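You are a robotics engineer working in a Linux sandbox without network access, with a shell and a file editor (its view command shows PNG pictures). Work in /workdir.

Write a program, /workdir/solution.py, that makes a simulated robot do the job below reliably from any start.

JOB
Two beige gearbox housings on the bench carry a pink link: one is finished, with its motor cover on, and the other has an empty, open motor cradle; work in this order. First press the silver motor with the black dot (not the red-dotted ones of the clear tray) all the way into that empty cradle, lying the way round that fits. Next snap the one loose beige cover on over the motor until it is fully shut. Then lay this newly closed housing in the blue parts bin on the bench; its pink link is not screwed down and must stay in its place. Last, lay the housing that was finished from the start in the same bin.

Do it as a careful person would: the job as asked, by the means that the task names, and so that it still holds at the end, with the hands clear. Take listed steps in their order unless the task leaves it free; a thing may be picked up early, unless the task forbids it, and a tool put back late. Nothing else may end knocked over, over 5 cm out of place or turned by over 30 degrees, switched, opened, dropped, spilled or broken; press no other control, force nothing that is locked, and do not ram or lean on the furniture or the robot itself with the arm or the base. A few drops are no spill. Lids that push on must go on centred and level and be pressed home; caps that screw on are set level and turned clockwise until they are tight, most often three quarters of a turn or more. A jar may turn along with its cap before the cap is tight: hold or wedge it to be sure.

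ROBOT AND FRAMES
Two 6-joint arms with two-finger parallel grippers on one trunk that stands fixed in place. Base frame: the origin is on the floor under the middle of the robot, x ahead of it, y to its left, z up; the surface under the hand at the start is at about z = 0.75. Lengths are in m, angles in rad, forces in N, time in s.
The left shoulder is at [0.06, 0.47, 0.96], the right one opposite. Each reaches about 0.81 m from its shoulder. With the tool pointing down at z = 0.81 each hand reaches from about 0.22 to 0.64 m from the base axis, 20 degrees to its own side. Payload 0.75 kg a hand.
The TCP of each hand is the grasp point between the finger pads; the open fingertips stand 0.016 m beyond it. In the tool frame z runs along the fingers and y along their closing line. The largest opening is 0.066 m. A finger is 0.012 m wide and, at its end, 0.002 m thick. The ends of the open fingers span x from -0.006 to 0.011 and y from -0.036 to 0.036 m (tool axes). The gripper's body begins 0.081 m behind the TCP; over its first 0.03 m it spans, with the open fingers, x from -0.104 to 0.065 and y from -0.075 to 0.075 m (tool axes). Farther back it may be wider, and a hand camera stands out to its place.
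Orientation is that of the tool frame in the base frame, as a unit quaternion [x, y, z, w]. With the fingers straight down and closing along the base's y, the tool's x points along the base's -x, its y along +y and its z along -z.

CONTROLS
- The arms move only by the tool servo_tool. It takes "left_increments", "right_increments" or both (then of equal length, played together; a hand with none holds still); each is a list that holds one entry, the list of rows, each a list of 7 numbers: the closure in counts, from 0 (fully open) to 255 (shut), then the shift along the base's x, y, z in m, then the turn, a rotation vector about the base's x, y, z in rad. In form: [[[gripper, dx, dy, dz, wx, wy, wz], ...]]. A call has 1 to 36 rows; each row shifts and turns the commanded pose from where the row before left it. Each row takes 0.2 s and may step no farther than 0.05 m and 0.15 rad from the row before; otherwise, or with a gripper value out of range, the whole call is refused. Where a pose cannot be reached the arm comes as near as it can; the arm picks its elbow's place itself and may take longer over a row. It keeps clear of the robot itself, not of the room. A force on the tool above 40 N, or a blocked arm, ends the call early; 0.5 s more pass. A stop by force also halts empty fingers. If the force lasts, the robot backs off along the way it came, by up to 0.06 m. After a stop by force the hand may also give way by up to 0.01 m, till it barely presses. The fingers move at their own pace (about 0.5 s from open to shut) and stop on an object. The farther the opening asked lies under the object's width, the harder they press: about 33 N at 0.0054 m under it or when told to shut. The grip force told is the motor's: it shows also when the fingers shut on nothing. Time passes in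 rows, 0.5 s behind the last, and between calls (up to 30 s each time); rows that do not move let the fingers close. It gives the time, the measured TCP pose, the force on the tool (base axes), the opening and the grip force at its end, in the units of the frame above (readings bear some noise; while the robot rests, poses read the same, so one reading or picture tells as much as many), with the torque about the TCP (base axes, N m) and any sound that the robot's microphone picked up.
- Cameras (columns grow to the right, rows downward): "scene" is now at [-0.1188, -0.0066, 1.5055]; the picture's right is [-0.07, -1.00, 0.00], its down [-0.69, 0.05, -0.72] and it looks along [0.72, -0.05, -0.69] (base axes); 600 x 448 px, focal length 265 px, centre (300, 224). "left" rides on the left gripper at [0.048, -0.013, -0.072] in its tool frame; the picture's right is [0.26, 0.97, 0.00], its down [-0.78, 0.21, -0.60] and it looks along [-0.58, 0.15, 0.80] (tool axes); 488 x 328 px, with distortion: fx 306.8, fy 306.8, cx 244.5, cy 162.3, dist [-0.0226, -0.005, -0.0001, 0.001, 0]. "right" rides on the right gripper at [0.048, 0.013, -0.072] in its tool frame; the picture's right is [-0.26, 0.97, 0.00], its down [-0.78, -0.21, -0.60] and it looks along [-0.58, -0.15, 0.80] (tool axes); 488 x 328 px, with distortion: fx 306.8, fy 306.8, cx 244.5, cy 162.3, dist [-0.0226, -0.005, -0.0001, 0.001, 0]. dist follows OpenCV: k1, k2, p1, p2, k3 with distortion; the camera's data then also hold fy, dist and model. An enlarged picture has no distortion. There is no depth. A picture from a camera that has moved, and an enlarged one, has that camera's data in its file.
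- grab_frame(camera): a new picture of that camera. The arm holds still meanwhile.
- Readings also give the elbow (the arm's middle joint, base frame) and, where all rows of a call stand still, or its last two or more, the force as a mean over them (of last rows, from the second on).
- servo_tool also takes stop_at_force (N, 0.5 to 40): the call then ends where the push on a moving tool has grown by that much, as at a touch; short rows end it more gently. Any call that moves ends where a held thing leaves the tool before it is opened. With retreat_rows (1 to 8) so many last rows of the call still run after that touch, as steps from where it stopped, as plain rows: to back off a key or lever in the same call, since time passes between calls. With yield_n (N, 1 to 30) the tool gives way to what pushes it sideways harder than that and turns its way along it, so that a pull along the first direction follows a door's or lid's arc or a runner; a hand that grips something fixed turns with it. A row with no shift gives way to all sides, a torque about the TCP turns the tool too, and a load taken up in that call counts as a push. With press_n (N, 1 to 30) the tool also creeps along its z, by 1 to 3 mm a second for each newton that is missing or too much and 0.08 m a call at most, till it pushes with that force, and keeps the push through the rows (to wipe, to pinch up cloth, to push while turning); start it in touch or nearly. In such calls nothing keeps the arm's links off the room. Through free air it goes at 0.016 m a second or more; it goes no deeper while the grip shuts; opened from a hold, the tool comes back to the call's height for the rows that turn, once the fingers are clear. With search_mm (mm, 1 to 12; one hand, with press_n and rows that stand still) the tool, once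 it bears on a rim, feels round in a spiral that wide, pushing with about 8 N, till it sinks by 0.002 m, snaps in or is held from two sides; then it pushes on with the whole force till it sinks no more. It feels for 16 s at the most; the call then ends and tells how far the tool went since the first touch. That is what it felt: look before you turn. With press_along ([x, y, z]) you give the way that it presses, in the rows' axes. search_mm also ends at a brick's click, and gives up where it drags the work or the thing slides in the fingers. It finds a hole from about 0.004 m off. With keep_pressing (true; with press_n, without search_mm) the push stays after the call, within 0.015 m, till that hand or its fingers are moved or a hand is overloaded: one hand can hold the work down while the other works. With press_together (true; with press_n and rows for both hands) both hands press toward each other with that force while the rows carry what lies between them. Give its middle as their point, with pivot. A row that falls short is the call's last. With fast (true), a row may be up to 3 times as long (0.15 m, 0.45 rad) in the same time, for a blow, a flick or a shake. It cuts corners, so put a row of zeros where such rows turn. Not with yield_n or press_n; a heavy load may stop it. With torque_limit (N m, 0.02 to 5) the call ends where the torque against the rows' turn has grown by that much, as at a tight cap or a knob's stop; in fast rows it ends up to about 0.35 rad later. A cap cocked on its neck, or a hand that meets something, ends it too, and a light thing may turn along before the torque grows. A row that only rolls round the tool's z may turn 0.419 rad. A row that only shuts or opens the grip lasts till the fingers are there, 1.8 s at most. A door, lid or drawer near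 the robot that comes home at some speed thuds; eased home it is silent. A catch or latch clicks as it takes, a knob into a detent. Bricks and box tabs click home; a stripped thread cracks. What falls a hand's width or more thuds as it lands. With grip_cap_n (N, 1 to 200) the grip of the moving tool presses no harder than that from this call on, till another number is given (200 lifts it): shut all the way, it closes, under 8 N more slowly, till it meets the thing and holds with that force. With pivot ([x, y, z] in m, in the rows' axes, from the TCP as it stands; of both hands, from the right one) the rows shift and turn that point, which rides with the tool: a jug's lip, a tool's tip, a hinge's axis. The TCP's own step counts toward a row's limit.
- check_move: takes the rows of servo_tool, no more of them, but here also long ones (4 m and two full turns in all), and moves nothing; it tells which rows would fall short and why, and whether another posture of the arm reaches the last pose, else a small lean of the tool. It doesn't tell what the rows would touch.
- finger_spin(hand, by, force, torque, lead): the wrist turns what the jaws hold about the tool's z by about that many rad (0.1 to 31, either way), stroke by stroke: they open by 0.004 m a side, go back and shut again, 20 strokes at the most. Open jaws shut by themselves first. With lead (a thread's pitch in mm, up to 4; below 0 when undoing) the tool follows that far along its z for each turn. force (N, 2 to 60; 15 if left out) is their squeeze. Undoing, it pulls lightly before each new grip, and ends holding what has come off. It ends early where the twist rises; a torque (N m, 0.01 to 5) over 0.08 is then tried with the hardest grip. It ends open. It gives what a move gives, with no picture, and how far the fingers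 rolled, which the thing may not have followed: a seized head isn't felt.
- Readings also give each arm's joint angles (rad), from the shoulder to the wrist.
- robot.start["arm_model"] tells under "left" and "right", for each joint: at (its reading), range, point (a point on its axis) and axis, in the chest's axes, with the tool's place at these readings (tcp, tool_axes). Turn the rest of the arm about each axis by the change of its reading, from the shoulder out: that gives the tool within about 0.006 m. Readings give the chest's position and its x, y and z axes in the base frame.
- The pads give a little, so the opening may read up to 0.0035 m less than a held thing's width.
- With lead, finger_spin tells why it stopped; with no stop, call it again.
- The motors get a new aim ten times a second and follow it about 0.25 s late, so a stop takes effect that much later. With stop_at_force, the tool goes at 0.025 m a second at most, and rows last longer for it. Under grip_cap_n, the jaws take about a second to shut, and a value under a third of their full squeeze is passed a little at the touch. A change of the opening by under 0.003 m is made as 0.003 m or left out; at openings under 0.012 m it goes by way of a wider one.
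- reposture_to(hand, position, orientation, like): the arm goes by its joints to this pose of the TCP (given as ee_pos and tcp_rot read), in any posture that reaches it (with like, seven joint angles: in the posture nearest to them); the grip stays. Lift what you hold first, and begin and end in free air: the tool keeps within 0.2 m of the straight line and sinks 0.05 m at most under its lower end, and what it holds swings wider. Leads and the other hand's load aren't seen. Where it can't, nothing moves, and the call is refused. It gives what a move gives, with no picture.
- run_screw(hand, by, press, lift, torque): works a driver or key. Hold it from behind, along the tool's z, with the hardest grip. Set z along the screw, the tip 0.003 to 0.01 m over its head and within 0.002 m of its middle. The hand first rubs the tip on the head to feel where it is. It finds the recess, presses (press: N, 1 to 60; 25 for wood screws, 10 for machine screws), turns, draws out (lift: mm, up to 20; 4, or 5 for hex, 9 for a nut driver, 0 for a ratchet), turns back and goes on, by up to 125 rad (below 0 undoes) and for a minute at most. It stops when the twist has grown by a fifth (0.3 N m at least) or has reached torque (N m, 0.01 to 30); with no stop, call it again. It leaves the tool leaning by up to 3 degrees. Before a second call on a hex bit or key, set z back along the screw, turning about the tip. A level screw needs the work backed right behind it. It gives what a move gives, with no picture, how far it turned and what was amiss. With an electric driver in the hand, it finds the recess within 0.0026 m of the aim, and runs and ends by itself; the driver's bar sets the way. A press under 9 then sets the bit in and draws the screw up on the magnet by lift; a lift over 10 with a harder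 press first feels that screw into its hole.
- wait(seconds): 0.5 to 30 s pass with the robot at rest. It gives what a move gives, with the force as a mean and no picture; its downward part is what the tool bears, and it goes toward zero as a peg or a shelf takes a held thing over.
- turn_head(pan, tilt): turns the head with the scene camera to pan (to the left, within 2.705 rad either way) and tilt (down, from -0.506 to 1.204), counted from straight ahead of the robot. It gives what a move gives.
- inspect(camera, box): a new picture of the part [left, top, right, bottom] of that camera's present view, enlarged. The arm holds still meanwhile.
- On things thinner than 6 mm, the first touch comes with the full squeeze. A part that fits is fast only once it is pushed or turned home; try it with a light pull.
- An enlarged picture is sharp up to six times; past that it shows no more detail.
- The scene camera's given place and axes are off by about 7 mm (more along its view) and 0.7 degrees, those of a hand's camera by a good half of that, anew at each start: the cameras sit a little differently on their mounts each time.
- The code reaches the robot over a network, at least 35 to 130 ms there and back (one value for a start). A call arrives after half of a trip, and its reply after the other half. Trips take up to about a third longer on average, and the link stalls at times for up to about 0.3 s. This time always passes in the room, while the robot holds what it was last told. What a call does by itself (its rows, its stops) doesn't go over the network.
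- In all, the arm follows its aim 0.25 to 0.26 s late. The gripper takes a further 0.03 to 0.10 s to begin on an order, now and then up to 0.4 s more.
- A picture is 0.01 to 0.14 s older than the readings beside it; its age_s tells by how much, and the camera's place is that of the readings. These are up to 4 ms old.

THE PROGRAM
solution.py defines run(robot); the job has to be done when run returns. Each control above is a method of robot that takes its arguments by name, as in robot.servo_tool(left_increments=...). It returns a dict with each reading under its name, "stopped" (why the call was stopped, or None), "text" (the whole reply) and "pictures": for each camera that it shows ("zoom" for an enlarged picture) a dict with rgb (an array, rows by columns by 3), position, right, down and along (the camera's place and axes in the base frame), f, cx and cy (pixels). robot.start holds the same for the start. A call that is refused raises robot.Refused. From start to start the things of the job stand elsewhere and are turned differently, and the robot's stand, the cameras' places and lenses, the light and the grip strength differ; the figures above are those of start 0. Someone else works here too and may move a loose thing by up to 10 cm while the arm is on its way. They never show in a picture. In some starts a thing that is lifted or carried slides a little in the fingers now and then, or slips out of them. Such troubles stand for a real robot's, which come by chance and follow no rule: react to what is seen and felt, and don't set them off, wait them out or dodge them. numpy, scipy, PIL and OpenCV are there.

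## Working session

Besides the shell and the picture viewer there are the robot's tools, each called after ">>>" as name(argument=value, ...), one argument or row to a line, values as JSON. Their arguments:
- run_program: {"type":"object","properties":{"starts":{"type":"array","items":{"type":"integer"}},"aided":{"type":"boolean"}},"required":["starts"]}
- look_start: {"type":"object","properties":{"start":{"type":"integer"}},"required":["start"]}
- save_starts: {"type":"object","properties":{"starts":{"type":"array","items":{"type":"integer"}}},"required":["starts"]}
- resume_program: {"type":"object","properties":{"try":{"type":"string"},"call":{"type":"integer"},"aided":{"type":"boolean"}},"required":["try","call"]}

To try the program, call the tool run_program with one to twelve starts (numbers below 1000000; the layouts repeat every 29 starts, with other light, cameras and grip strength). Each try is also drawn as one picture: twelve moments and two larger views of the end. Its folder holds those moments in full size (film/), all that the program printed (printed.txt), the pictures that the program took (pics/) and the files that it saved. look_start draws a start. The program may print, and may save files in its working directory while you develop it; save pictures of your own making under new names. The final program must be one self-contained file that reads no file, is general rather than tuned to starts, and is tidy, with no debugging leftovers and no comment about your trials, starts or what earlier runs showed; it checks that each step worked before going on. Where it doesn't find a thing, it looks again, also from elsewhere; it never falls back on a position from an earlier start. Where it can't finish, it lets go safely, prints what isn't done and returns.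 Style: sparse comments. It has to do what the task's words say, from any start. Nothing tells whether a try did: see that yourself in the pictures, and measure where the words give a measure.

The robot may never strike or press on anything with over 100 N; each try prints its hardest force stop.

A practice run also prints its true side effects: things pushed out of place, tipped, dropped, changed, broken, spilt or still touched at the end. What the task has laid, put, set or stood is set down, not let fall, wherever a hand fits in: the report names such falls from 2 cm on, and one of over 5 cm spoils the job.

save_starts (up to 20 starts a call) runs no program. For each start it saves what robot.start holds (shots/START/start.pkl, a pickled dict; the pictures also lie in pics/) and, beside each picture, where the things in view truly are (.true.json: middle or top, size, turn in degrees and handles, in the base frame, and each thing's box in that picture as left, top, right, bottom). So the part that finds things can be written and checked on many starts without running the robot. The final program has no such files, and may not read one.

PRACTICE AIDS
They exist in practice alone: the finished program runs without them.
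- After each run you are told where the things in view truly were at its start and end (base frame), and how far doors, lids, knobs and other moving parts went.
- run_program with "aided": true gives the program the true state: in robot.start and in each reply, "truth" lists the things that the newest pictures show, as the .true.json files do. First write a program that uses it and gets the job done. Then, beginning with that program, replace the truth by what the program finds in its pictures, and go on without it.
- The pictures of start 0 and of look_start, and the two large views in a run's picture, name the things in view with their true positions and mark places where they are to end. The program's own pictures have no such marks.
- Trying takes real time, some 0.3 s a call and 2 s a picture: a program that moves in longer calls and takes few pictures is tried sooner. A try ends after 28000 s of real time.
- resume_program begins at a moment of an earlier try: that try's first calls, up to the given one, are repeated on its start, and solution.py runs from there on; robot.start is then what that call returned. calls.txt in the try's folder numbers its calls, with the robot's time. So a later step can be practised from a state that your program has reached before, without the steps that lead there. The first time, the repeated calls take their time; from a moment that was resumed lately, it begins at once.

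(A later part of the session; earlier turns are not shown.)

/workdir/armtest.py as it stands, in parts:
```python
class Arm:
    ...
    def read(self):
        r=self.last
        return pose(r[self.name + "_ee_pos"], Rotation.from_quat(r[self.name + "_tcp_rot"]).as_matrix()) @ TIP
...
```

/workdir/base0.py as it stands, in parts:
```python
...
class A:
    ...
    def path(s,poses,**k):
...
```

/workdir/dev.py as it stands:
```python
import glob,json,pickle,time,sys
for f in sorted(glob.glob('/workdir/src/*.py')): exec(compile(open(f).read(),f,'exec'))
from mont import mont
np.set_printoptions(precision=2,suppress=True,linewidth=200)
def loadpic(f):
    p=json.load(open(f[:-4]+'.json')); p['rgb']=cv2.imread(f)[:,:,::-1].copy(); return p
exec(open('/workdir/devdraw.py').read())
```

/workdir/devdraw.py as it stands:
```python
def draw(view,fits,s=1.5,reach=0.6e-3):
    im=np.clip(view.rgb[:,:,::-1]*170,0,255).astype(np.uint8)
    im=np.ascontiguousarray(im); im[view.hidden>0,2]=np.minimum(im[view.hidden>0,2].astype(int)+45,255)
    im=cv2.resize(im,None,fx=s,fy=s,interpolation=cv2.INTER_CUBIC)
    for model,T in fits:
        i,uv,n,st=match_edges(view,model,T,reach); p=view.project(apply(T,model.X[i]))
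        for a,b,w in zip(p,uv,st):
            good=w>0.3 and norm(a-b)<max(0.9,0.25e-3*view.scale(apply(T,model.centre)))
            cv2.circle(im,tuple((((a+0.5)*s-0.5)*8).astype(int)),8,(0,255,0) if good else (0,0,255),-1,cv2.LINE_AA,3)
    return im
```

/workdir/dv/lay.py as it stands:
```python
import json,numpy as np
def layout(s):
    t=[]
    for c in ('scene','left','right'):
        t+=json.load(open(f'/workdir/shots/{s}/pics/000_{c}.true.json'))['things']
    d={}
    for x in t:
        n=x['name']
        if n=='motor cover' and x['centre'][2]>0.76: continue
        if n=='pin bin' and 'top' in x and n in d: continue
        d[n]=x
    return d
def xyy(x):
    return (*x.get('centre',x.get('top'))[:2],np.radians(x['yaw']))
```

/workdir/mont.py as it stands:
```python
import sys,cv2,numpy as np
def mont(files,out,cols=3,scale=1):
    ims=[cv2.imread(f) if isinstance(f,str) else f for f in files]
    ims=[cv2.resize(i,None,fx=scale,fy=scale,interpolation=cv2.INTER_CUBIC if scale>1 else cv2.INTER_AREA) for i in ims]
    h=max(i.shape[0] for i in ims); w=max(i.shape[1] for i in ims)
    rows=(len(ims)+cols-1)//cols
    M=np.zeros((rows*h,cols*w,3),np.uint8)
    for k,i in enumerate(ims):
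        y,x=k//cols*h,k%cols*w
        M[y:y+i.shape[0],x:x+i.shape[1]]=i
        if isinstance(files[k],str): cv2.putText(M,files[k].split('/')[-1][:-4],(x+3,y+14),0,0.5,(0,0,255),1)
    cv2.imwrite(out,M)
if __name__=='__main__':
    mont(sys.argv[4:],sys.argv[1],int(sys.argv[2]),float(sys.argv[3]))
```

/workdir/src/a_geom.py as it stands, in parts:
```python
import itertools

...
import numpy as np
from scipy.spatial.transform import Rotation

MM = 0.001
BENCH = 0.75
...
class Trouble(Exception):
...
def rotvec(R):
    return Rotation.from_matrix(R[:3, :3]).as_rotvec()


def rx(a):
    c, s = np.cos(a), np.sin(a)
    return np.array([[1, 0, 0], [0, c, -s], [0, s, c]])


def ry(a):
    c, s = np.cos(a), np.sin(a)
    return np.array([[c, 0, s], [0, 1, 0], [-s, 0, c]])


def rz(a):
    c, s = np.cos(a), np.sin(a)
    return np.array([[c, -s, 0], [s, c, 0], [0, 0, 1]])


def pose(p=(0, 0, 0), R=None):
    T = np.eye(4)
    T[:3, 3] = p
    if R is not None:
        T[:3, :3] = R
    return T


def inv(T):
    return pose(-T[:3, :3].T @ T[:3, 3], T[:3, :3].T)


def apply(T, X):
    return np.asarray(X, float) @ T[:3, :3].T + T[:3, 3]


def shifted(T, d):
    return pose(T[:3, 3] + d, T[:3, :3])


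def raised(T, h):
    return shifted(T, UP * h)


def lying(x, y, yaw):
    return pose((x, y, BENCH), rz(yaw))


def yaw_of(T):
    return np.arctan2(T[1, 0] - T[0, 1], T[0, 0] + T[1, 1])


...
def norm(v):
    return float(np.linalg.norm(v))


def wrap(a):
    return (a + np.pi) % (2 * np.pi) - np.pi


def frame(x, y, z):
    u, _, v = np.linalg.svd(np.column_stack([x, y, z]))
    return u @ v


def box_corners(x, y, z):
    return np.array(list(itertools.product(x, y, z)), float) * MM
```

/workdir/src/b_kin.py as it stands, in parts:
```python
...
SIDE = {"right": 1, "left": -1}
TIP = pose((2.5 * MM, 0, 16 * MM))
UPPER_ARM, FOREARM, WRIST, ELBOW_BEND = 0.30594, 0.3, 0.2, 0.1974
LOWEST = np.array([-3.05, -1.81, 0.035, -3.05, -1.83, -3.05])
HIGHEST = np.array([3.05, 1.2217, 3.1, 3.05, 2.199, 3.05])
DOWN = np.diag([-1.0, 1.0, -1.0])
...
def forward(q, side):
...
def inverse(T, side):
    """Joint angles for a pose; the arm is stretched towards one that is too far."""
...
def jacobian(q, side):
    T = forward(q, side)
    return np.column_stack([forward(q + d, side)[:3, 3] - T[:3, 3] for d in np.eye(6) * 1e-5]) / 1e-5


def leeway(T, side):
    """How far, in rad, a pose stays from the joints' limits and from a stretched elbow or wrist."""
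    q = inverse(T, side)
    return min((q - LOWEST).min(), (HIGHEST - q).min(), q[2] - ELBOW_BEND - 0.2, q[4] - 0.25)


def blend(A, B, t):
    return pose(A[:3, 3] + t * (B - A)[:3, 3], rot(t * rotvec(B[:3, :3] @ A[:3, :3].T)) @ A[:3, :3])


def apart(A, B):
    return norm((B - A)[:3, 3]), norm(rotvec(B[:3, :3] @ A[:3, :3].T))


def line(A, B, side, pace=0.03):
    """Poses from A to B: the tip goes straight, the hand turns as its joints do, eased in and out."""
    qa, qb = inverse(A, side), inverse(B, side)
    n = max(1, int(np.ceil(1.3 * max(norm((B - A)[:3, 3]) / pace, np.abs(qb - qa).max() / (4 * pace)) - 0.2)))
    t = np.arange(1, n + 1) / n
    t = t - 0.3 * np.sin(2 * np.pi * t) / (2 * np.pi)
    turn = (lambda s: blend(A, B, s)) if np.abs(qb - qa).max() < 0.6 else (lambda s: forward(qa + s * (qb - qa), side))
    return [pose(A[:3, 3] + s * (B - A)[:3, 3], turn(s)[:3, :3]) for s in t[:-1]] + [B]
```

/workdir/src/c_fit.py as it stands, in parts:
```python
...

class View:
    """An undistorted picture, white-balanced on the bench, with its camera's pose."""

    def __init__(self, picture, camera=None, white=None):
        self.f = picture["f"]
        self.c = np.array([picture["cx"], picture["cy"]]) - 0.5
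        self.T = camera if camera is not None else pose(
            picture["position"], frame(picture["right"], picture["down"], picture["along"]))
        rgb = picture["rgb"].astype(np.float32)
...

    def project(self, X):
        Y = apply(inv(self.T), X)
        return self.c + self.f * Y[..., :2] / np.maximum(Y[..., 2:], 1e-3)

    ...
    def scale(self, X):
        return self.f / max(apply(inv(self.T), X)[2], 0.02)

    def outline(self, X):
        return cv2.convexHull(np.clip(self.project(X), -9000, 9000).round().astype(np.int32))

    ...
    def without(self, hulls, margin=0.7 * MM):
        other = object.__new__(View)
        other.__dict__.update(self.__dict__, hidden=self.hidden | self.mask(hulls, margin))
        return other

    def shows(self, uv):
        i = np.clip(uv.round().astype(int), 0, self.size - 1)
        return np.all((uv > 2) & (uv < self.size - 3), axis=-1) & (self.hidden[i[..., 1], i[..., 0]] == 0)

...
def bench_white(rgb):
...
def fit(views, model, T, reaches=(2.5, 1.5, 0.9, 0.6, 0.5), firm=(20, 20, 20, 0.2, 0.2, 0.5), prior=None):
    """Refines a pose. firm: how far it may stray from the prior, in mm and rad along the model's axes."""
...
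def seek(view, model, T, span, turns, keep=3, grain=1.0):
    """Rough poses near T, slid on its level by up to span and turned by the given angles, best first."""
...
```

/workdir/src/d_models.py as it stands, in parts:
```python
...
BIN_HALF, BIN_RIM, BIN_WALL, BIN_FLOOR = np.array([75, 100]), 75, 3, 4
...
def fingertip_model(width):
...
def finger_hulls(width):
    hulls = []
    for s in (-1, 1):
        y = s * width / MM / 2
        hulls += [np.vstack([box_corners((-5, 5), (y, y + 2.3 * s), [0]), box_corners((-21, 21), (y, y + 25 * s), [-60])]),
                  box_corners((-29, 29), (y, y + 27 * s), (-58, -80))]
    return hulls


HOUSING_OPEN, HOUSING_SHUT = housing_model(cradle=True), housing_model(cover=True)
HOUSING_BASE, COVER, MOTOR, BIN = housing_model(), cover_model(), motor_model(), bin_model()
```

>>> run_program(
  starts=[10],
  aided=true,
)

```text
start 10: the program ran to its end; ended at 7 s after 55 calls; force stops 0; side effects: none; picture: runs/015_start10/film.png
truly, at the start (base frame, m): black-dotted motor middle [0.284, -0.031, 0.757], turned -57.0 degrees; motor cradle of the housing with a loose link top [0.237, -0.163, 0.752], turned 174.0 degrees; housing with a loose link middle [0.225, -0.126, 0.761], turned 174.0 degrees; pin bin top [0.52, -0.01, 0.754], turned 90.0 degrees; closed motor housing middle [0.31, 0.316, 0.761], turned -145.0 degrees; motor cover middle [0.336, 0.283, 0.767], turned -145.0 degrees; toy motor middle [0.344, 0.295, 0.759], turned -145.0 degrees; motor cover middle [0.37, 0.1, 0.756], turned 90.0 degrees; bare housing middle [0.511, 0.246, 0.761], turned 81.0 degrees; reject dish middle [0.49, -0.165, 0.762], turned 90.0 degrees; pin bin middle [0.52, -0.01, 0.787], turned 90.0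 degrees; marker pen middle [0.56, -0.17, 0.759], turned 102.0 degrees; screw tray middle [0.565, 0.375, 0.758], turned 93.0 degrees; steel pin middle [0.59, 0.395, 0.755], turned 100.0 degrees; bare housing middle [0.509, 0.498, 0.761], turned 94.0 degrees; parts scale middle [0.545, -0.37, 0.759], turned 90.0 degrees
truly, at the end (base frame, m): black-dotted motor middle [0.284, -0.031, 0.757], turned -57.0 degrees; motor cradle of the housing with a loose link top [0.237, -0.163, 0.752], turned 174.0 degrees; housing with a loose link middle [0.225, -0.126, 0.761], turned 174.0 degrees; pin bin top [0.52, -0.01, 0.754], turned 90.0 degrees; closed motor housing middle [0.31, 0.316, 0.761], turned -145.0 degrees; motor cover middle [0.336, 0.283, 0.767], turned -145.0 degrees; toy motor middle [0.344, 0.295, 0.759], turned -145.0 degrees; motor cover middle [0.37, 0.1, 0.756], turned 90.0 degrees; bare housing middle [0.511, 0.246, 0.761], turned 81.0 degrees; reject dish middle [0.49, -0.165, 0.762], turned 90.0 degrees; pin bin middle [0.52, -0.01, 0.787], turned 90.0 degrees; marker pen middle [0.56, -0.17, 0.759], turned 102.0 degrees; screw tray middle [0.565, 0.375, 0.758], turned 93.0 degrees; steel pin middle [0.59, 0.395, 0.755], turned 100.0 degrees; bare housing middle [0.509, 0.498, 0.761], turned 94.0 degrees; parts scale middle [0.545, -0.37, 0.759], turned 90.0 degrees
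```

```bash
cd /workdir && python3 -c "
import pickle
o=pickle.load(open('runs/015_start10/log.pkl','rb'))
print(len(o)); print(o[0][5]); print(o[0][:3],o[0][4][:900]); print(o[17][:3],o[17][4][:900])"
```

```text
55
['stopped', 'text', 'right hand would fall short', 'truth', 'pictures']
(-90, 0, 0) right hand would fall short: row 15, 16, 17, 18, 19, 20, 21, 22, 23, 24, 25, 26, 27, 28, 29, 30 (row 15: the arm would meet the robot's body; short by 0.004 m and 0.0 rad; no clear posture reaches the last pose from here)
(0, -0.3, 0) right hand would fall short: row 11, 12, 13, 14, 15, 16, 17, 18, 19, 20, 21, 22, 23, 24, 25, 26, 27, 28, 29, 30 (row 11: the arm would meet the robot's body; short by 0.005 m and 0.0 rad; no clear posture reaches the last pose from here)
```

```bash
cd /workdir && cat > dv/t5.py <<'EOF'
import sys,re; sys.path.insert(0,'/workdir')
from dev import *
from scipy.optimize import least_squares
o=pickle.load(open('runs/015_start10/log.pkl','rb'))
D=[]
for yaw,tilt,lean,Ts,text,_ in o:
    m=re.search(r'\(row (\d+): ([^;]*); short by ([\d.]+)',text)
    if not m: print(yaw,tilt,lean,text[:100]); continue
    k=int(m[1])-1
    if 'body' in m[2]: D.append((yaw,tilt,lean,shifted(Ts[k],(0.0025,0,0))))
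    else: print(yaw,tilt,lean,Ts[k][0,3],m[2])
def grid(x,y,L,st=6):
    return box_corners(np.linspace(*x,max(2,int((x[1]-x[0])/st))),np.linspace(*y,max(2,int((y[1]-y[0])/st))),-np.linspace(*L,max(2,int((L[1]-L[0])/st))))
P=np.vstack([grid((-40,20),(-75,75),(92,120)),grid((37,60),(-25,25),(85,105)),grid((-115,-40),(-30,30),(110,160)),grid((-29,29),(-58,58),(75,92))])
for top in (0.87,0.88,0.89,0.9):
    r=[]
    for yaw,tilt,lean,T in D:
        Q=apply(T,P); r.append(Q[Q[:,2]<top][:,0].min()*1e3)
    print(top,np.round(r).astype(int))
print([(d[0],d[1],d[2],round(d[3][0,3]*1e3)) for d in D])
EOF
python3 dv/t5.py
```

```text
210 0 0 0.32 joint 6 at its end (1 is at the shoulder)
210 0.3 0 0.32 joint 6 at its end (1 is at the shoulder)
210 -0.3 0 0.32 joint 6 at its end (1 is at the shoulder)
210 0 0.15 0.32 joint 6 at its end (1 is at the shoulder)
210 0 -0.15 0.32 joint 6 at its end (1 is at the shoulder)
0.87 [162 162 162 155 167 163 167 155 158 165 163 167 153 160 165 142 150 169 137 142 163 167 163 165 160 163 167 155 165 158 157 157 162 162 155 158 149 157 160 148 113  98 160 116 109  87  67 171  87
  87]
0.88 [162 162 162 155 167 163 167 155 158 165 163 167 153 160 165 142 150 169 137 142 163 167 163 165 160 163 167 155 165 158 157 157 162 162 155 158 148 157 160 148 113  96 160 116 109  87  65 157  87
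  87]
0.89 [162 162 162 155 167 163 167 155 158 165 163 167 153 160 165 142 150 169 137 142 163 167 163 165 160 163 167 155 165 158 157 157 162 162 155 158 148 157 160 146 113  96 142 116 108  87  65 125  87
  87]
0.9 [162 162 162 155 167 163 167 155 158 165 163 167 153 160 165 142 150 169 137 142 163 167 163 165 160 163 167 155 165 158 157 157 162 162 155 158 148 157 160 145 113  96 126 116 107  87  65 105  87
  87]
[(-90, 0, 0, 237), (-90, 0.3, 0, 237), (-90, -0.3, 0, 237), (-90, 0, 0.15, 247), (-90, 0, -0.15, 227), (-60, 0, 0, 237), (-60, 0.3, 0, 227), (-60, -0.3, 0, 247), (-60, 0, 0.15, 247), (-60, 0, -0.15, 227), (-30, 0, 0, 227), (-30, 0.3, 0, 207), (-30, -0.3, 0, 242), (-30, 0, 0.15, 232), (-30, 0, -0.15, 222), (0, 0, 0, 202), (0, 0.3, 0, 182), (0, -0.3, 0, 257), (0, 0, 0.15, 197), (0, 0, -0.15, 202), (30, 0, 0, 227), (30, 0.3, 0, 207), (30, -0.3, 0, 252), (30, 0, 0.15, 222), (30, 0, -0.15, 232), (60, 0, 0, 237), (60, 0.3, 0, 227), (60, -0.3, 0, 247), (60, 0, 0.15, 227), (60, 0, -0.15, 247), (90, 0, 0, 232), (90, 0.3, 0, 232), (90, -0.3, 0, 237), (90, 0, 0.15, 222), (90, 0, -0.15, 247), (120, 0, 0, 242), (120, 0.3, 0, 252), (120, -0.3, 0, 227), (120, 0, 0.15, 232), (120, 0, -0.15, 247), (150, 0, 0, 227), (150, 0.3, 0, 247), (150, -0.3, 0, 207), (150, 0, 0.15, 222), (150, 0, -0.15, 232), (180, 0, 0, 202), (180, 0.3, 0, 222), (180, -0.3, 0, 182), (180, 0, 0.15, 202), (180, 0, -0.15, 202)]
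```

```bash
cd /workdir && cat > dv/t6.py <<'EOF'
import sys; sys.path.insert(0,'/workdir')
from dev import *
ims=[]
for run in ('014_start8','014_start21'):
    o=pickle.load(open(f'runs/{run}/log.pkl','rb')); res=pickle.load(open(f'dv/err_{run}.pkl','rb'))
    for p,r in list(zip(o['pics'],res))[:6]:
        if 'loose' not in p['name']: continue
        v=View(p,p['now']@p['mount']); T=r['fit']
        cam=apply(inv(T),v.T[:3,3])*1e3
        im=cv2.resize(p['rgb'][:,:,::-1],None,fx=1.3,fy=1.3,interpolation=cv2.INTER_CUBIC)
        for y,z in((-18.4,19.2),(-18.4,9.4),(-14.2,11.5),(-11.9,11.5)):
            a,b=(v.project(apply(T,np.array([[-6,y,z],[6,y,z]])*MM))*1.3).astype(int); cv2.line(im,tuple(a),tuple(b),(0,255,0) if y<-18 else (255,0,0),1)
        if v.shows(v.project(apply(T,np.array([[0,-30,15]])*MM)))[0]: ims.append(im)
mont(ims[:6],'v/a.png',3,0.9)
EOF
python3 dv/t6.py
```

```text
(no output)
```

View /workdir/v/a.png

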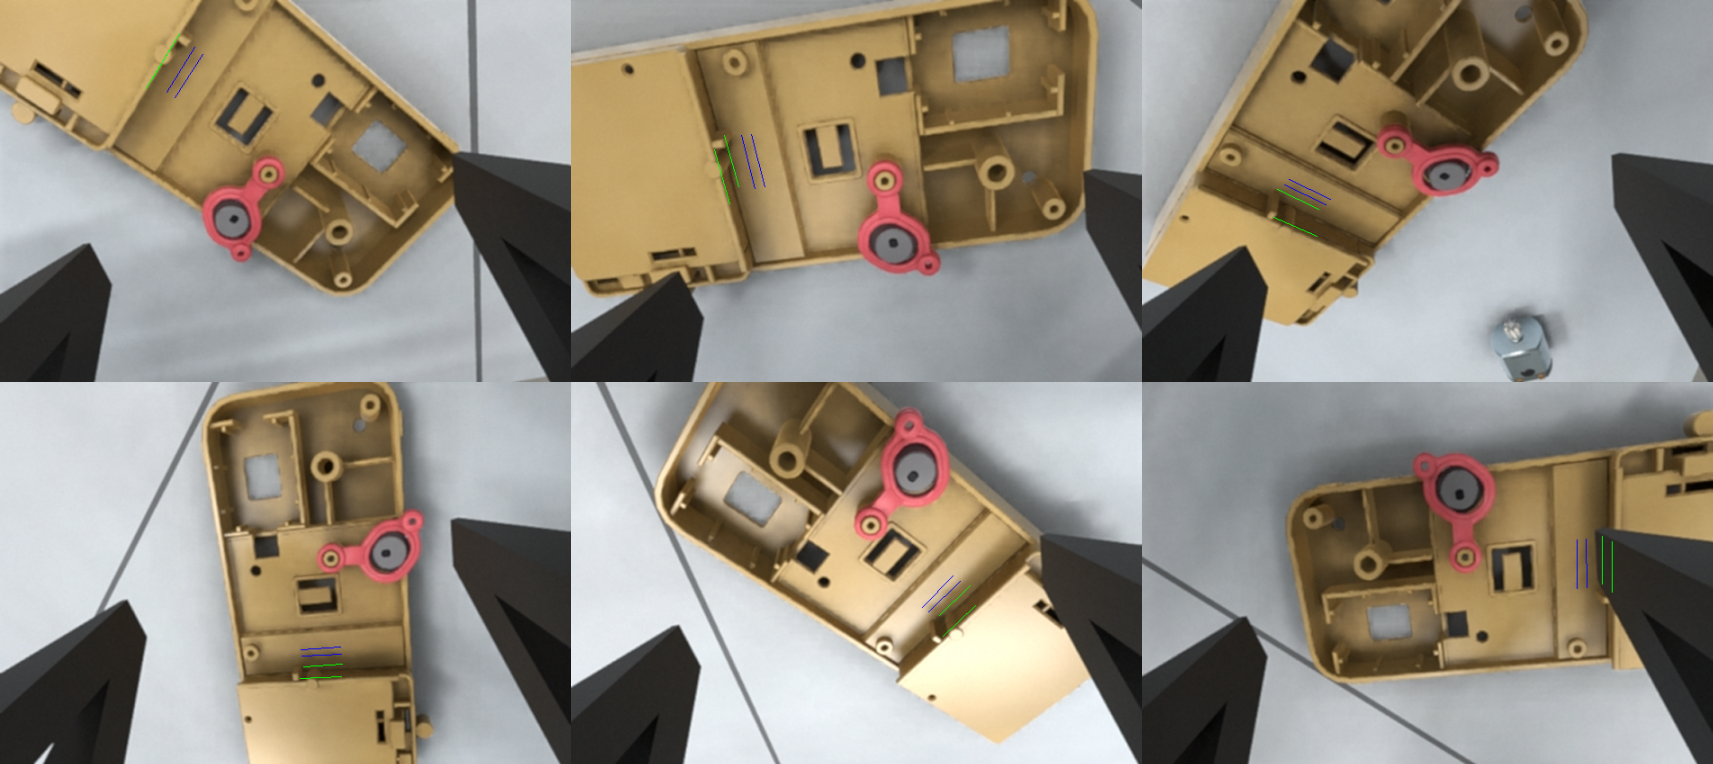

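```bash
cd /workdir && sed -i 's/^from scipy.spatial.transform import Rotation/from scipy.optimize import least_squares\nfrom scipy.spatial.transform import Rotation/' src/a_geom.py && python3 - <<'EOF'
import re
s=open('/workdir/src/b_kin.py').read()
a=s.index('def leeway'); b=s.index('def blend')
s=s[:a]+'''def leeway(q):
    """How far, in rad, a posture stays from the joints' limits and from a stretched elbow or wrist."""
    return min((q - LOWEST).min(), (HIGHEST - q).min(), q[2] - ELBOW_BEND - 0.2, q[4] - 0.25)


'''+s[b:]
a=s.index('def line(')
s=s[:a].rstrip()+'\n'
open('/workdir/src/b_kin.py','w').write('\n\n'+s.lstrip('\n'))
s=open('/workdir/src/d_models.py').read()
s=s.replace("box_corners((-29, 29), (y, y + 27 * s), (-58, -80))]","box_corners((-29, 23), (y + 3 * s, y + 27 * s), (-58, -80))]")
open('/workdir/src/d_models.py','w').write('\n\n'+s.lstrip('\n'))
EOF
cat > src/e_arm.py <<'EOF'


# ---------------------------------------------------------------- arms

OPEN = 66 * MM
TRAVEL = BENCH + 0.11
JOINT_FRICTION = np.array([0.0028, 0.022, 0.009, 0.0015, 0.003, 0.005])
ERROR_SPREAD = np.array([0.02, 0.012, 0.015, 0.05, 0.05, 0.05, 0.015, 0.015, 0.002])


class Arm:
    """Poses are those of the point between the fingertips, corrected for the joints' offsets as far as learnt."""

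    def __init__(self, rig, name):
        self.rig, self.name, self.side = rig, name, SIDE[name]
        self.error, self.sightings = np.zeros(9), []
        self.closure, self.load, self.hold = 0, None, None
        self.aim = pose(self.now()[:3, 3], DOWN)
        self.lead = np.column_stack([np.zeros(6), JOINT_FRICTION])
        self.doubt = np.array([np.diag([0.01, 0.15 * b]) ** 2 for b in JOINT_FRICTION])
        self.lens = self.mount = self.white = None

    def sense(self, what):
        return self.rig.reading[f"{self.name}_{what}"]

    def reported(self):
        return pose(self.sense("ee_pos"), Rotation.from_quat(self.sense("tcp_rot")).as_matrix()) @ TIP

    def joints(self):
        q = np.delete(self.sense("joint angles"), 2)
        J = jacobian(q, self.side)
        return q + J.T @ np.linalg.solve(J @ J.T + 0.3 * np.eye(3), (self.reported() - forward(q, self.side))[:3, 3])

    def at(self, q, error):
        return shifted(forward(q + error[:6], self.side), error[6:])

    def now(self):
        return self.at(self.joints(), self.error)

    def solve(self, T):
        return inverse(shifted(T, -self.error[6:]), self.side) - self.error[:6]

    def play(self, aims, **options):
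        rows = []
        for T in aims:
            A, B = self.aim @ inv(TIP), T @ inv(TIP)
            step = np.r_[(B - A)[:3, 3], rotvec(B[:3, :3] @ A[:3, :3].T)]
            n = int(max(norm(step[:3]) / 0.049, norm(step[3:]) / 0.148)) + 1
            rows += [[self.closure, *map(float, step / n)]] * n
            self.aim = T
        for i in range(0, len(rows), 36):
            reply = self.rig.call("servo_tool", **{self.name + "_increments": [rows[i:i + 36]]}, **options)
            if reply["stopped"]:
                self.aim = self.reported()
                raise Trouble(f"the {self.name} arm stopped: {reply['stopped']}")

    def follow(self, poses, free=True):
        """Each joint's command leads it by its sag and friction, both learnt from the moves through free air."""
        start = q = self.joints()
        way, aims = np.zeros(6), []
        for T in poses:
            goal = np.clip(self.solve(T), LOWEST + [0, 0, ELBOW_BEND + 0.12, 0, 0, 0], HIGHEST)
            way = np.where(np.abs(goal - q) > 4e-4, np.sign(goal - q), way)
            q = goal
            aims.append(q + self.lead[:, 0] + way * self.lead[:, 1])
        self.play([forward(a, self.side) for a in aims + aims[-1:] + [q + self.lead[:, 0]]])
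        lag = aims[-1] - self.joints()
        for j in np.flatnonzero(way) if free else ():
            self.doubt[j, 0, 0] += (0.015 * norm((q - start)[1:])) ** 2 + 0.0003 ** 2
            h = np.array([1, way[j]])
            gain = self.doubt[j] @ h / (h @ self.doubt[j] @ h + 0.001 ** 2)
            self.lead[j] += gain * (lag[j] - h @ self.lead[j])
            self.doubt[j] -= np.outer(gain, h @ self.doubt[j])

    def line(self, A, B, pace):
        """Poses from A to B: the tip goes straight, the hand turns as its joints do, eased in and out."""
        qa, qb = self.solve(A), self.solve(B)
        swing = np.abs(qb - qa).max()
        n = max(1, int(np.ceil(1.3 * max(apart(A, B)[0] / pace, swing / (4 * pace)) - 0.2)))
        t = np.arange(1, n) / n
        return [pose(A[:3, 3] + s * (B - A)[:3, 3],
                     (blend(A, B, s) if swing < 0.6 else self.at(qa + s * (qb - qa), self.error))[:3, :3])
                for s in t - 0.3 * np.sin(2 * np.pi * t) / (2 * np.pi)] + [B]

    def move(self, *goals, pace=0.03, within=None, free=True):
        stops = [self.now(), *goals]
        self.follow([T for A, B in zip(stops, stops[1:]) for T in self.line(A, B, pace)], free)
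        if within:
            self.settle(goals[-1], within)

    def settle(self, goal, within):
        for _ in range(4):
            shift, turn = apart(self.now(), goal)
            if shift + 0.03 * turn < within:
                return
            if shift > 0.02 or turn > 0.2:
                break
            self.follow([goal])
        if apart(self.now(), goal)[0] > within + 3 * MM:
            raise Trouble(f"the {self.name} hand does not get to its place")

    def travel(self, goal, within=None):
        here = self.now()
        shift, turn = apart(here, goal)
        near = shift < 0.05 and turn < 0.3 and min(here[2, 3], goal[2, 3]) > BENCH + 0.028
        via = [raised(T, TRAVEL - T[2, 3]) for T in (here, goal) if T[2, 3] < TRAVEL - 0.01 and not near]
        self.move(*via, goal, pace=0.036, within=within)

    def park(self):
        home = pose((0.3, -0.47 * self.side, BENCH + 0.16), rz(0.8 * self.side) @ DOWN)
        if apart(self.now(), home)[0] > 0.05:
            self.travel(home)

    def spread(self, width):
        self.closure = int(np.clip(round(255 * (1 - width / OPEN)), 0, 255))

    def squeeze(self, force):
        self.spread(0)
        self.play([self.aim] * 4, grip_cap_n=force)

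    def let_go(self, width):
        self.spread(width)
        self.load = self.hold = None
        self.play([self.aim] * 2)

    def eye(self, T):
        """What the hand's camera would cover with the hand at T."""
        return Camera(T @ self.mount, *self.lens)

    def look(self, points=None, margin=6 * MM):
        """An enlarged picture round the given points, with the fingers masked."""
        here = self.now()
        picture = self.rig.enlarged(self.name, self.eye(here), points, margin, 3)
        view = View(picture, here @ self.mount, self.white)
        return view.without([apply(here, X) for X in finger_hulls(self.sense("width"))])

    def calibrate(self):
        """Finds the camera's true place from the fingertips in its picture."""
        view = View(self.rig.robot.grab_frame(camera=self.name)["pictures"][self.name])
        self.lens, self.mount, self.white = (view.f, view.c, view.size), inv(self.reported()) @ view.T, view.white
        for turn in (0.7, 0.7, -2.1, 0):
            here, view = self.now(), self.look()
            view.hidden[:] = 0
            model = fingertip_model(self.sense("width"))
            best = max((fit([view], model, here @ pose(np.array(d) * MM), (7, 5, 3, 2, 1, 0.6, 0.5),
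                            (10, 10, 10, 0.006, 0.006, 0.006), here)
                        for d in itertools.product((-8, 0, 8), (-5, 5), (-8, 0, 8))), key=lambda f: f.score)
            if best.score > 0.8:
                self.mount = inv(best.T) @ view.T
                return
            self.move(pose(here[:3, 3], rz(-turn * self.side) @ here[:3, :3]))
        raise Trouble(f"the {self.name} camera does not show the fingertips clearly")

    def learn(self, T, level, before, trust=1.0):
        """Refits the offsets to a thing seen at T that lies flat at a known level, and returns its corrected pose.

        before: the number of an earlier sighting of it in the same place, or its pose in the scene camera."""
        relative = inv(self.now()) @ T
        self.sightings.append((self.joints(), relative, level, before, trust))

        def misfit(error):
            places = [self.at(q, error) @ C for q, C, *_ in self.sightings]
            rows = [error / ERROR_SPREAD]
            for S, (_, _, z, other, weight) in zip(places, self.sightings):
                rows.append(weight * np.r_[(S[2, 3] - z) / MM, S[:2, 2] / 0.008])
                if other is not None:
                    other, spread = (places[other], 1) if isinstance(other, int) else (other, 5)
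                    rows.append(weight / spread * np.r_[(S - other)[:2, 3] / MM, wrap(yaw_of(S) - yaw_of(other)) / 0.005])
            return np.concatenate(rows)

        self.error = least_squares(misfit, self.error, x_scale=ERROR_SPREAD, loss="soft_l1", f_scale=1.5, ftol=1e-4).x
        return self.now() @ relative


class Rig:
    def __init__(self, robot):
        self.robot, self.reading = robot, robot.start
        self.arms = [Arm(self, name) for name in SIDE]

    def call(self, control, **arguments):
        self.reading = getattr(self.robot, control)(**arguments)
        return self.reading

    def enlarged(self, name, camera, points, margin, most):
        size = camera.size
        box = np.r_[0, 0, size]
        if points is not None:
            uv = np.clip(camera.project(points), 0, size)
            low, high = uv.min(0), uv.max(0)
            part = ((high - low + 2 * margin * camera.scale(points.mean(0))) / size).max()
            half = size * np.clip(part, 1 / most, 1) / 2
            middle = np.clip((low + high) / 2, half, size - half)
            box = np.r_[middle - half, middle + half]
        return self.robot.inspect(camera=name, box=box.round().astype(int).tolist())["pictures"]["zoom"]
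EOF
python3 - <<'EOF'
s=open('/workdir/src/c_fit.py').read()
a=s.index('class View:'); b=s.index('    def project(self, X):')
c=s.index('    def outline(self, X):')
geom=s[b:c]
new='''class Camera:
    def __init__(self, T, f, c, size):
        self.T, self.f, self.c, self.size = T, f, c, size

'''+geom+'''
class View(Camera):
    """An undistorted picture, white-balanced on the bench."""

    def __init__(self, picture, T=None, white=None):
        rgb = picture["rgb"].astype(np.float32)
        if T is None:
            T = pose(picture["position"], frame(picture["right"], picture["down"], picture["along"]))
        super().__init__(T, picture["f"], np.array([picture["cx"], picture["cy"]]) - 0.5, np.array(rgb.shape[1::-1]))
        self.white = bench_white(rgb) if white is None else white
        self.rgb = rgb / self.white
        r, g, b = self.rgb.transpose(2, 0, 1)
        self.planes = np.dstack([1.6 * (0.75 * g + 0.25 * r - b), (r + g + b) / 3, r - b, b - r])
        self.hidden = np.zeros(rgb.shape[:2], np.uint8)
        self.blurs = {}

'''
s=s[:a]+new+s[c:]
open('/workdir/src/c_fit.py','w').write(s)
EOF
cat > src/f_things.py <<'EOF'


# ---------------------------------------------------------------- things, and the ways to hold them

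TILTS = np.radians([0, 7, -7, 14, -14, 20, -20, 25, -25])


class Box:
    def __init__(self, T, bounds):
        corners = box_corners(*bounds)
        self.T, self.corners = T, apply(T, corners)
        self.inward = inv(T @ pose(corners.mean(0)))
        self.half = np.ptp(corners, axis=0) / 2

    def gap(self, points):
        return (np.abs(apply(self.inward, points)) - self.half).max(1).min()


class Grip:
    """The hand's pose in a thing's frame; width, opening and release are the fingers' gaps, in mm."""

    def __init__(self, point, closing, tilt, gaps, cost=0.0, lean=0.0):
        self.G = pose(np.array(point) * MM, rz(closing - np.pi / 2) @ rx(lean) @ ry(tilt) @ DOWN)
        self.width, self.opening, self.release = np.array(gaps) * MM
        self.lean = lean
        self.cost = cost + (tilt / (0.2 if tilt > 0 else 0.14)) ** 2 + 6 * bool(lean)


def grips(point, closing, gaps, cost=0.0, leans=(0.0,), tilts=TILTS):
    return [Grip(point, closing + flip, tilt, gaps, cost, lean) for flip in (0, np.pi) for tilt in tilts for lean in leans]


class Thing:
    def __init__(self, name, model, bounds, holds=()):
        self.name, self.model, self.bounds, self.grips = name, model, bounds, holds
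        self.T = self.charted = None
        self.seen, self.spurned = {}, []
        self.skin = np.vstack([box_corners(np.linspace(*bounds[0], 6), np.linspace(*bounds[1], 9), bounds[2])])

    def put(self, T, charted=False):
        self.T, self.charted, self.seen = T, T if charted else None, {}

    def boxes(self, T=None):
        return [Box(self.T if T is None else T, self.bounds)]


class Bin(Thing):
    def __init__(self):
        x, y = BIN_HALF
        walls = [((s * (x - 1.5), d), 0) for s in (-1, 1) for d in (-50, 0, 50)]
        walls += [((d, s * (y - 1.5)), np.pi / 2) for s in (-1, 1) for d in (-30, 0, 30)]
        super().__init__("blue bin", BIN, ((-x, x), (-y, y), (0, BIN_RIM)),
                         [g for p, closing in walls for g in grips((*p, BIN_RIM - 16), closing, (BIN_WALL, 30, 24))])

    def boxes(self, T=None):
        (x, y), z = BIN_HALF, (0, BIN_RIM)
        return [Box(self.T if T is None else T, bounds) for s in (-1, 1) for bounds in
                (((s * x, s * (x - BIN_WALL)), (-y, y), z), ((-x, x), (s * y, s * (y - BIN_WALL)), z))]


def new_motor():
    return Thing("motor", MOTOR, ((-10, 10), (-20, 16), (0, 15)), grips((0, 0, 5.5), 0, (20, 32, 24), leans=(0, 0.2, -0.2)))


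def new_cover():
    return Thing("cover", COVER, ((-27.5, 27.5), (-19.5, 17.6), (0, 12.5)), grips((0, -7, 6.5), 0, (52, 64, 59)))


def new_housing(name, model):
    return Thing(name, model, ((-26, 31.5), (-60, 60), (0, 22.3)),
                 grips((0, -11, 4.5), 0, (52, 64, 58)) + grips((10, -39, 12), np.pi / 2, (42, 50, 48), 6, tilts=TILTS[:5]))
EOF
cat > src/g_plan.py <<'EOF'


# ---------------------------------------------------------------- choosing arm, grip and way

PLATFORM = Box(np.eye(4), ((-300, 168), (-800, 800), (500, 890)))
LIFTS = (32 * MM, 60 * MM, 95 * MM)


@functools.lru_cache(None)
def hand_points(width):
    half = width / MM / 2
    points = [(e * min(5 + 0.3 * back, 29), s * (half + t * min(2.3 + 0.34 * back, 25.5)), -back)
              for back in range(0, 93, 4) for s in (-1, 1) for e, t in ((-1, 0), (1, 0), (-1, 1), (0, 1), (1, 1))]
    return np.vstack([np.array(points) * MM,
                      box_corners(np.linspace(-40, 20, 6), np.linspace(-75, 75, 13), [-92]),
                      box_corners((-40, 20), (-75, 0, 75), [-120]),
                      box_corners((37, 48, 62), (-25, -8, 8, 25), (-85, -105)),
                      box_corners(np.linspace(-115, -40, 7), (-30, 0, 30), [-110])])


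def room(arm, T, width, boxes, load=None):
    """The arm's leeway at T, and the hand's distance from the given boxes and the robot's body."""
    q = arm.solve(T)
    if leeway(q) < 0:
        return -1, 0
    points = hand_points(width)
    gap = PLATFORM.gap(apply(forward(q, arm.side), points)) + 2 * MM
    points = apply(T, points if load is None else np.vstack([points, load]))
    return leeway(q), min([gap] + [box.gap(points) for box in boxes])


def effort(arm, T, width, boxes, above=0.04):
    play, gap = room(arm, T, width, boxes)
    if play < 0.1 or gap < 3 * MM or leeway(arm.solve(raised(T, above))) < 0.03:
        return np.inf
    return (max(0, 0.45 - play) / 0.14) ** 2 + (max(0, 12 * MM - gap) / (4 * MM)) ** 2


def ways(A, B):
    """Level ways from one hand pose to another, turning either way round: on the go, first or last."""
    turn = yaw_of(B[:3, :3] @ A[:3, :3].T)
    far = norm((B - A)[:3, 3])
    for turn in (turn, turn - np.copysign(2 * np.pi, turn)):
        unturned = pose(B[:3, 3], rz(-turn) @ B[:3, :3])
        go, spin = far / 0.025, abs(turn) / 0.12
        for legs in ([(1, 1, max(go, spin))], [(0, 1, spin), (1, 1, go)], [(1, 0, go), (1, 1, spin)]):
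            marks = [np.zeros(2)]
            for *end, rows in legs:
                marks += list(np.linspace(marks[-1], end, int(rows) + 2)[1:])
            yield [pose(blend(A, B, s)[:3, 3], rz(turn * r) @ blend(A, unturned, r)[:3, :3]) for s, r in marks]


def carry_path(arm, thing, hold, width, A, B, boxes):
    """Poses that take a held thing from A to above B, as low as what lies on the way allows."""
    load = apply(inv(hold), thing.skin)
    bare = inv(hold)
    for way in ways(A, B):
        joints = np.array([arm.solve(T) for T in way])
        if np.abs(np.diff(joints, axis=0)).max() > 1:
            continue
        lifts, path = list(LIFTS), []
        for T in way:
            while lifts:
                S = raised(T, BENCH + lifts[0] - (T @ bare)[2, 3])
                play, gap = room(arm, S, width, boxes, load)
                if play > 0.02 and gap > (3 if T is way[0] or not lifts[1:] else 8) * MM:
                    break
                lifts.pop(0)
            if not lifts:
                break
            last = path[-1] if path else A
            rise = S[2, 3] - last[2, 3]
            if rise > 0.01:
                path += [raised(last, h) for h in np.linspace(0, rise, int(rise / 0.02) + 2)[1:]]
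            path.append(S)
        else:
            return path
    return None


class Plan:
    def __init__(self, cost, arm, grip, goal):
        self.cost, self.arm, self.grip, self.goal = cost, arm, grip, goal


def holds(arms, thing, T, boxes):
    """The cost of each arm and grip that can take the thing from T."""
    costs = {(arm, grip): grip.cost + 5 * thing.spurned.count((arm, grip)) + effort(arm, T @ grip.G, grip.opening, boxes)
             for arm in arms for grip in thing.grips}
    return {key: cost for key, cost in costs.items() if cost < np.inf}


def direct(thing, T, takes, goals, boxes, on_the_way, above=0.04):
    """The cheapest plan that brings the thing from T to one of the goals in one grip."""
    plans = [Plan(cost + effort(arm, goal @ grip.G, grip.release, boxes, above)
                  + 0.3 * norm(arm.solve(goal @ grip.G) - arm.solve(T @ grip.G)), arm, grip, goal)
             for (arm, grip), cost in takes.items() for goal in goals]
    for plan in sorted((p for p in plans if p.cost < np.inf), key=lambda p: p.cost)[:6]:
        G = plan.grip.G
        if carry_path(plan.arm, thing, G, plan.grip.width, T @ G, plan.goal @ G, on_the_way):
            return plan
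    return None
EOF
sed -i 's/^import itertools/import functools\nimport itertools/' src/a_geom.py
cat > dv/t7.py <<'EOF'
import sys; sys.path.insert(0,'/workdir')
from dev import *
from lay import *
for s in (6,10,25,4):
    o=pickle.load(open(f'runs/011_start{s}/log.pkl','rb')); L=layout(s); white=View(o['pics']['over']).white
    for n,ms in (('housing with a loose link',(HOUSING_OPEN,HOUSING_SHUT,HOUSING_BASE)),('closed motor housing',(HOUSING_OPEN,HOUSING_SHUT,HOUSING_BASE)),('motor cover',(COVER,MOTOR)),('black-dotted motor',(MOTOR,COVER)),('pin bin',(BIN,))):
        if n not in o['pics']: continue
        v=View(o['pics'][n],None,white).without([box_corners((50,153),(-700,700),(870,880))]); x,y,yaw=xyy(L[n]); r=[]
        for m in ms:
            t0=time.time()
            F=sorted((fit([v],m,R,(4,2.5,1.5,1,0.8) if m is not BIN else (8,5,3,2,1.5),(20,20,0.3,0.01,0.01,0.5)) for R in seek(v,m,lying(x+.008,y-.006,0),0.03,np.radians(np.arange(0,360,8)),4,1 if m is not BIN else 3)),key=lambda f:-f.score)
            r.append('%.2f/%.2f n%d d(%.0f %.0f %.0f) %.1fs'%(F[0].score,F[-1].score,F[0].count,(F[0].T[0,3]-x)*1e3,(F[0].T[1,3]-y)*1e3,np.degrees(wrap(yaw_of(F[0].T)-yaw)),time.time()-t0))
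        print(s,n[:10],' | '.join(r))
EOF
python3 dv/t7.py
```

```text
6 housing wi 0.88/0.25 n526 d(-5 1 0) 0.9s | 0.51/0.22 n495 d(-5 1 1) 0.8s | 0.87/0.25 n288 d(-5 1 1) 1.2s
6 closed mot 0.55/0.20 n531 d(-6 -1 0) 0.6s | 0.96/0.22 n500 d(-6 -1 0) 0.6s | 0.96/0.26 n293 d(-6 -1 0) 1.0s
6 motor cove 0.94/0.47 n343 d(-6 2 0) 0.7s | 0.40/0.32 n284 d(-13 -15 172) 1.1s
6 black-dott 0.92/0.91 n284 d(-2 -1 1) 1.3s | 0.12/0.08 n357 d(8 16 -180) 0.8s
6 pin bin 0.68/0.65 n311 d(-5 3 -180) 0.3s
10 housing wi 0.62/0.14 n479 d(16 -2 0) 0.6s | 0.35/0.13 n450 d(16 -2 0) 0.7s | 0.65/0.16 n243 d(16 -2 0) 0.9s
10 closed mot 0.58/0.33 n504 d(17 -5 0) 0.5s | 0.91/0.32 n474 d(17 -5 -0) 0.5s | 0.92/0.53 n266 d(17 -5 0) 0.6s
10 motor cove 0.95/0.51 n357 d(13 -5 -0) 0.4s | 0.37/0.30 n279 d(14 -20 95) 0.8s
10 black-dott 0.90/0.90 n303 d(16 -1 -1) 1.0s | 0.10/0.03 n343 d(-24 -34 141) 0.5s
10 pin bin 0.75/0.31 n301 d(13 -5 -0) 0.2s
25 housing wi 0.95/0.35 n530 d(15 8 0) 0.6s | 0.58/0.21 n499 d(15 8 0) 0.6s | 0.95/0.32 n292 d(15 8 0) 0.9s
25 closed mot 0.51/0.16 n533 d(14 13 -0) 0.5s | 0.89/0.22 n502 d(14 13 -0) 0.5s | 0.86/0.55 n295 d(14 13 -0) 0.7s
25 motor cove 0.90/0.43 n343 d(17 12 -0) 0.4s | 0.45/0.37 n319 d(9 -5 172) 0.7s
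25 black-dott 0.87/0.83 n282 d(20 10 1) 0.8s | 0.13/0.09 n357 d(48 -7 118) 0.4s
25 pin bin 0.72/0.50 n301 d(21 11 -180) 0.2s
4 housing wi 0.87/0.21 n530 d(7 -7 -1) 0.5s | 0.58/0.19 n499 d(7 -7 -0) 0.5s | 0.91/0.24 n292 d(7 -7 -0) 0.7s
4 closed mot 0.56/0.25 n529 d(7 -10 -0) 0.5s | 0.95/0.32 n498 d(7 -10 0) 0.5s | 0.93/0.30 n291 d(7 -10 -0) 0.6s
4 motor cove 0.96/0.53 n357 d(6 -6 -0) 0.4s | 0.42/0.26 n279 d(7 -21 95) 0.7s
4 black-dott 0.91/0.89 n301 d(5 -9 0) 0.8s | 0.10/0.08 n313 d(45 5 136) 0.4s
4 pin bin 0.66/0.64 n311 d(5 -7 -0) 0.2s
```

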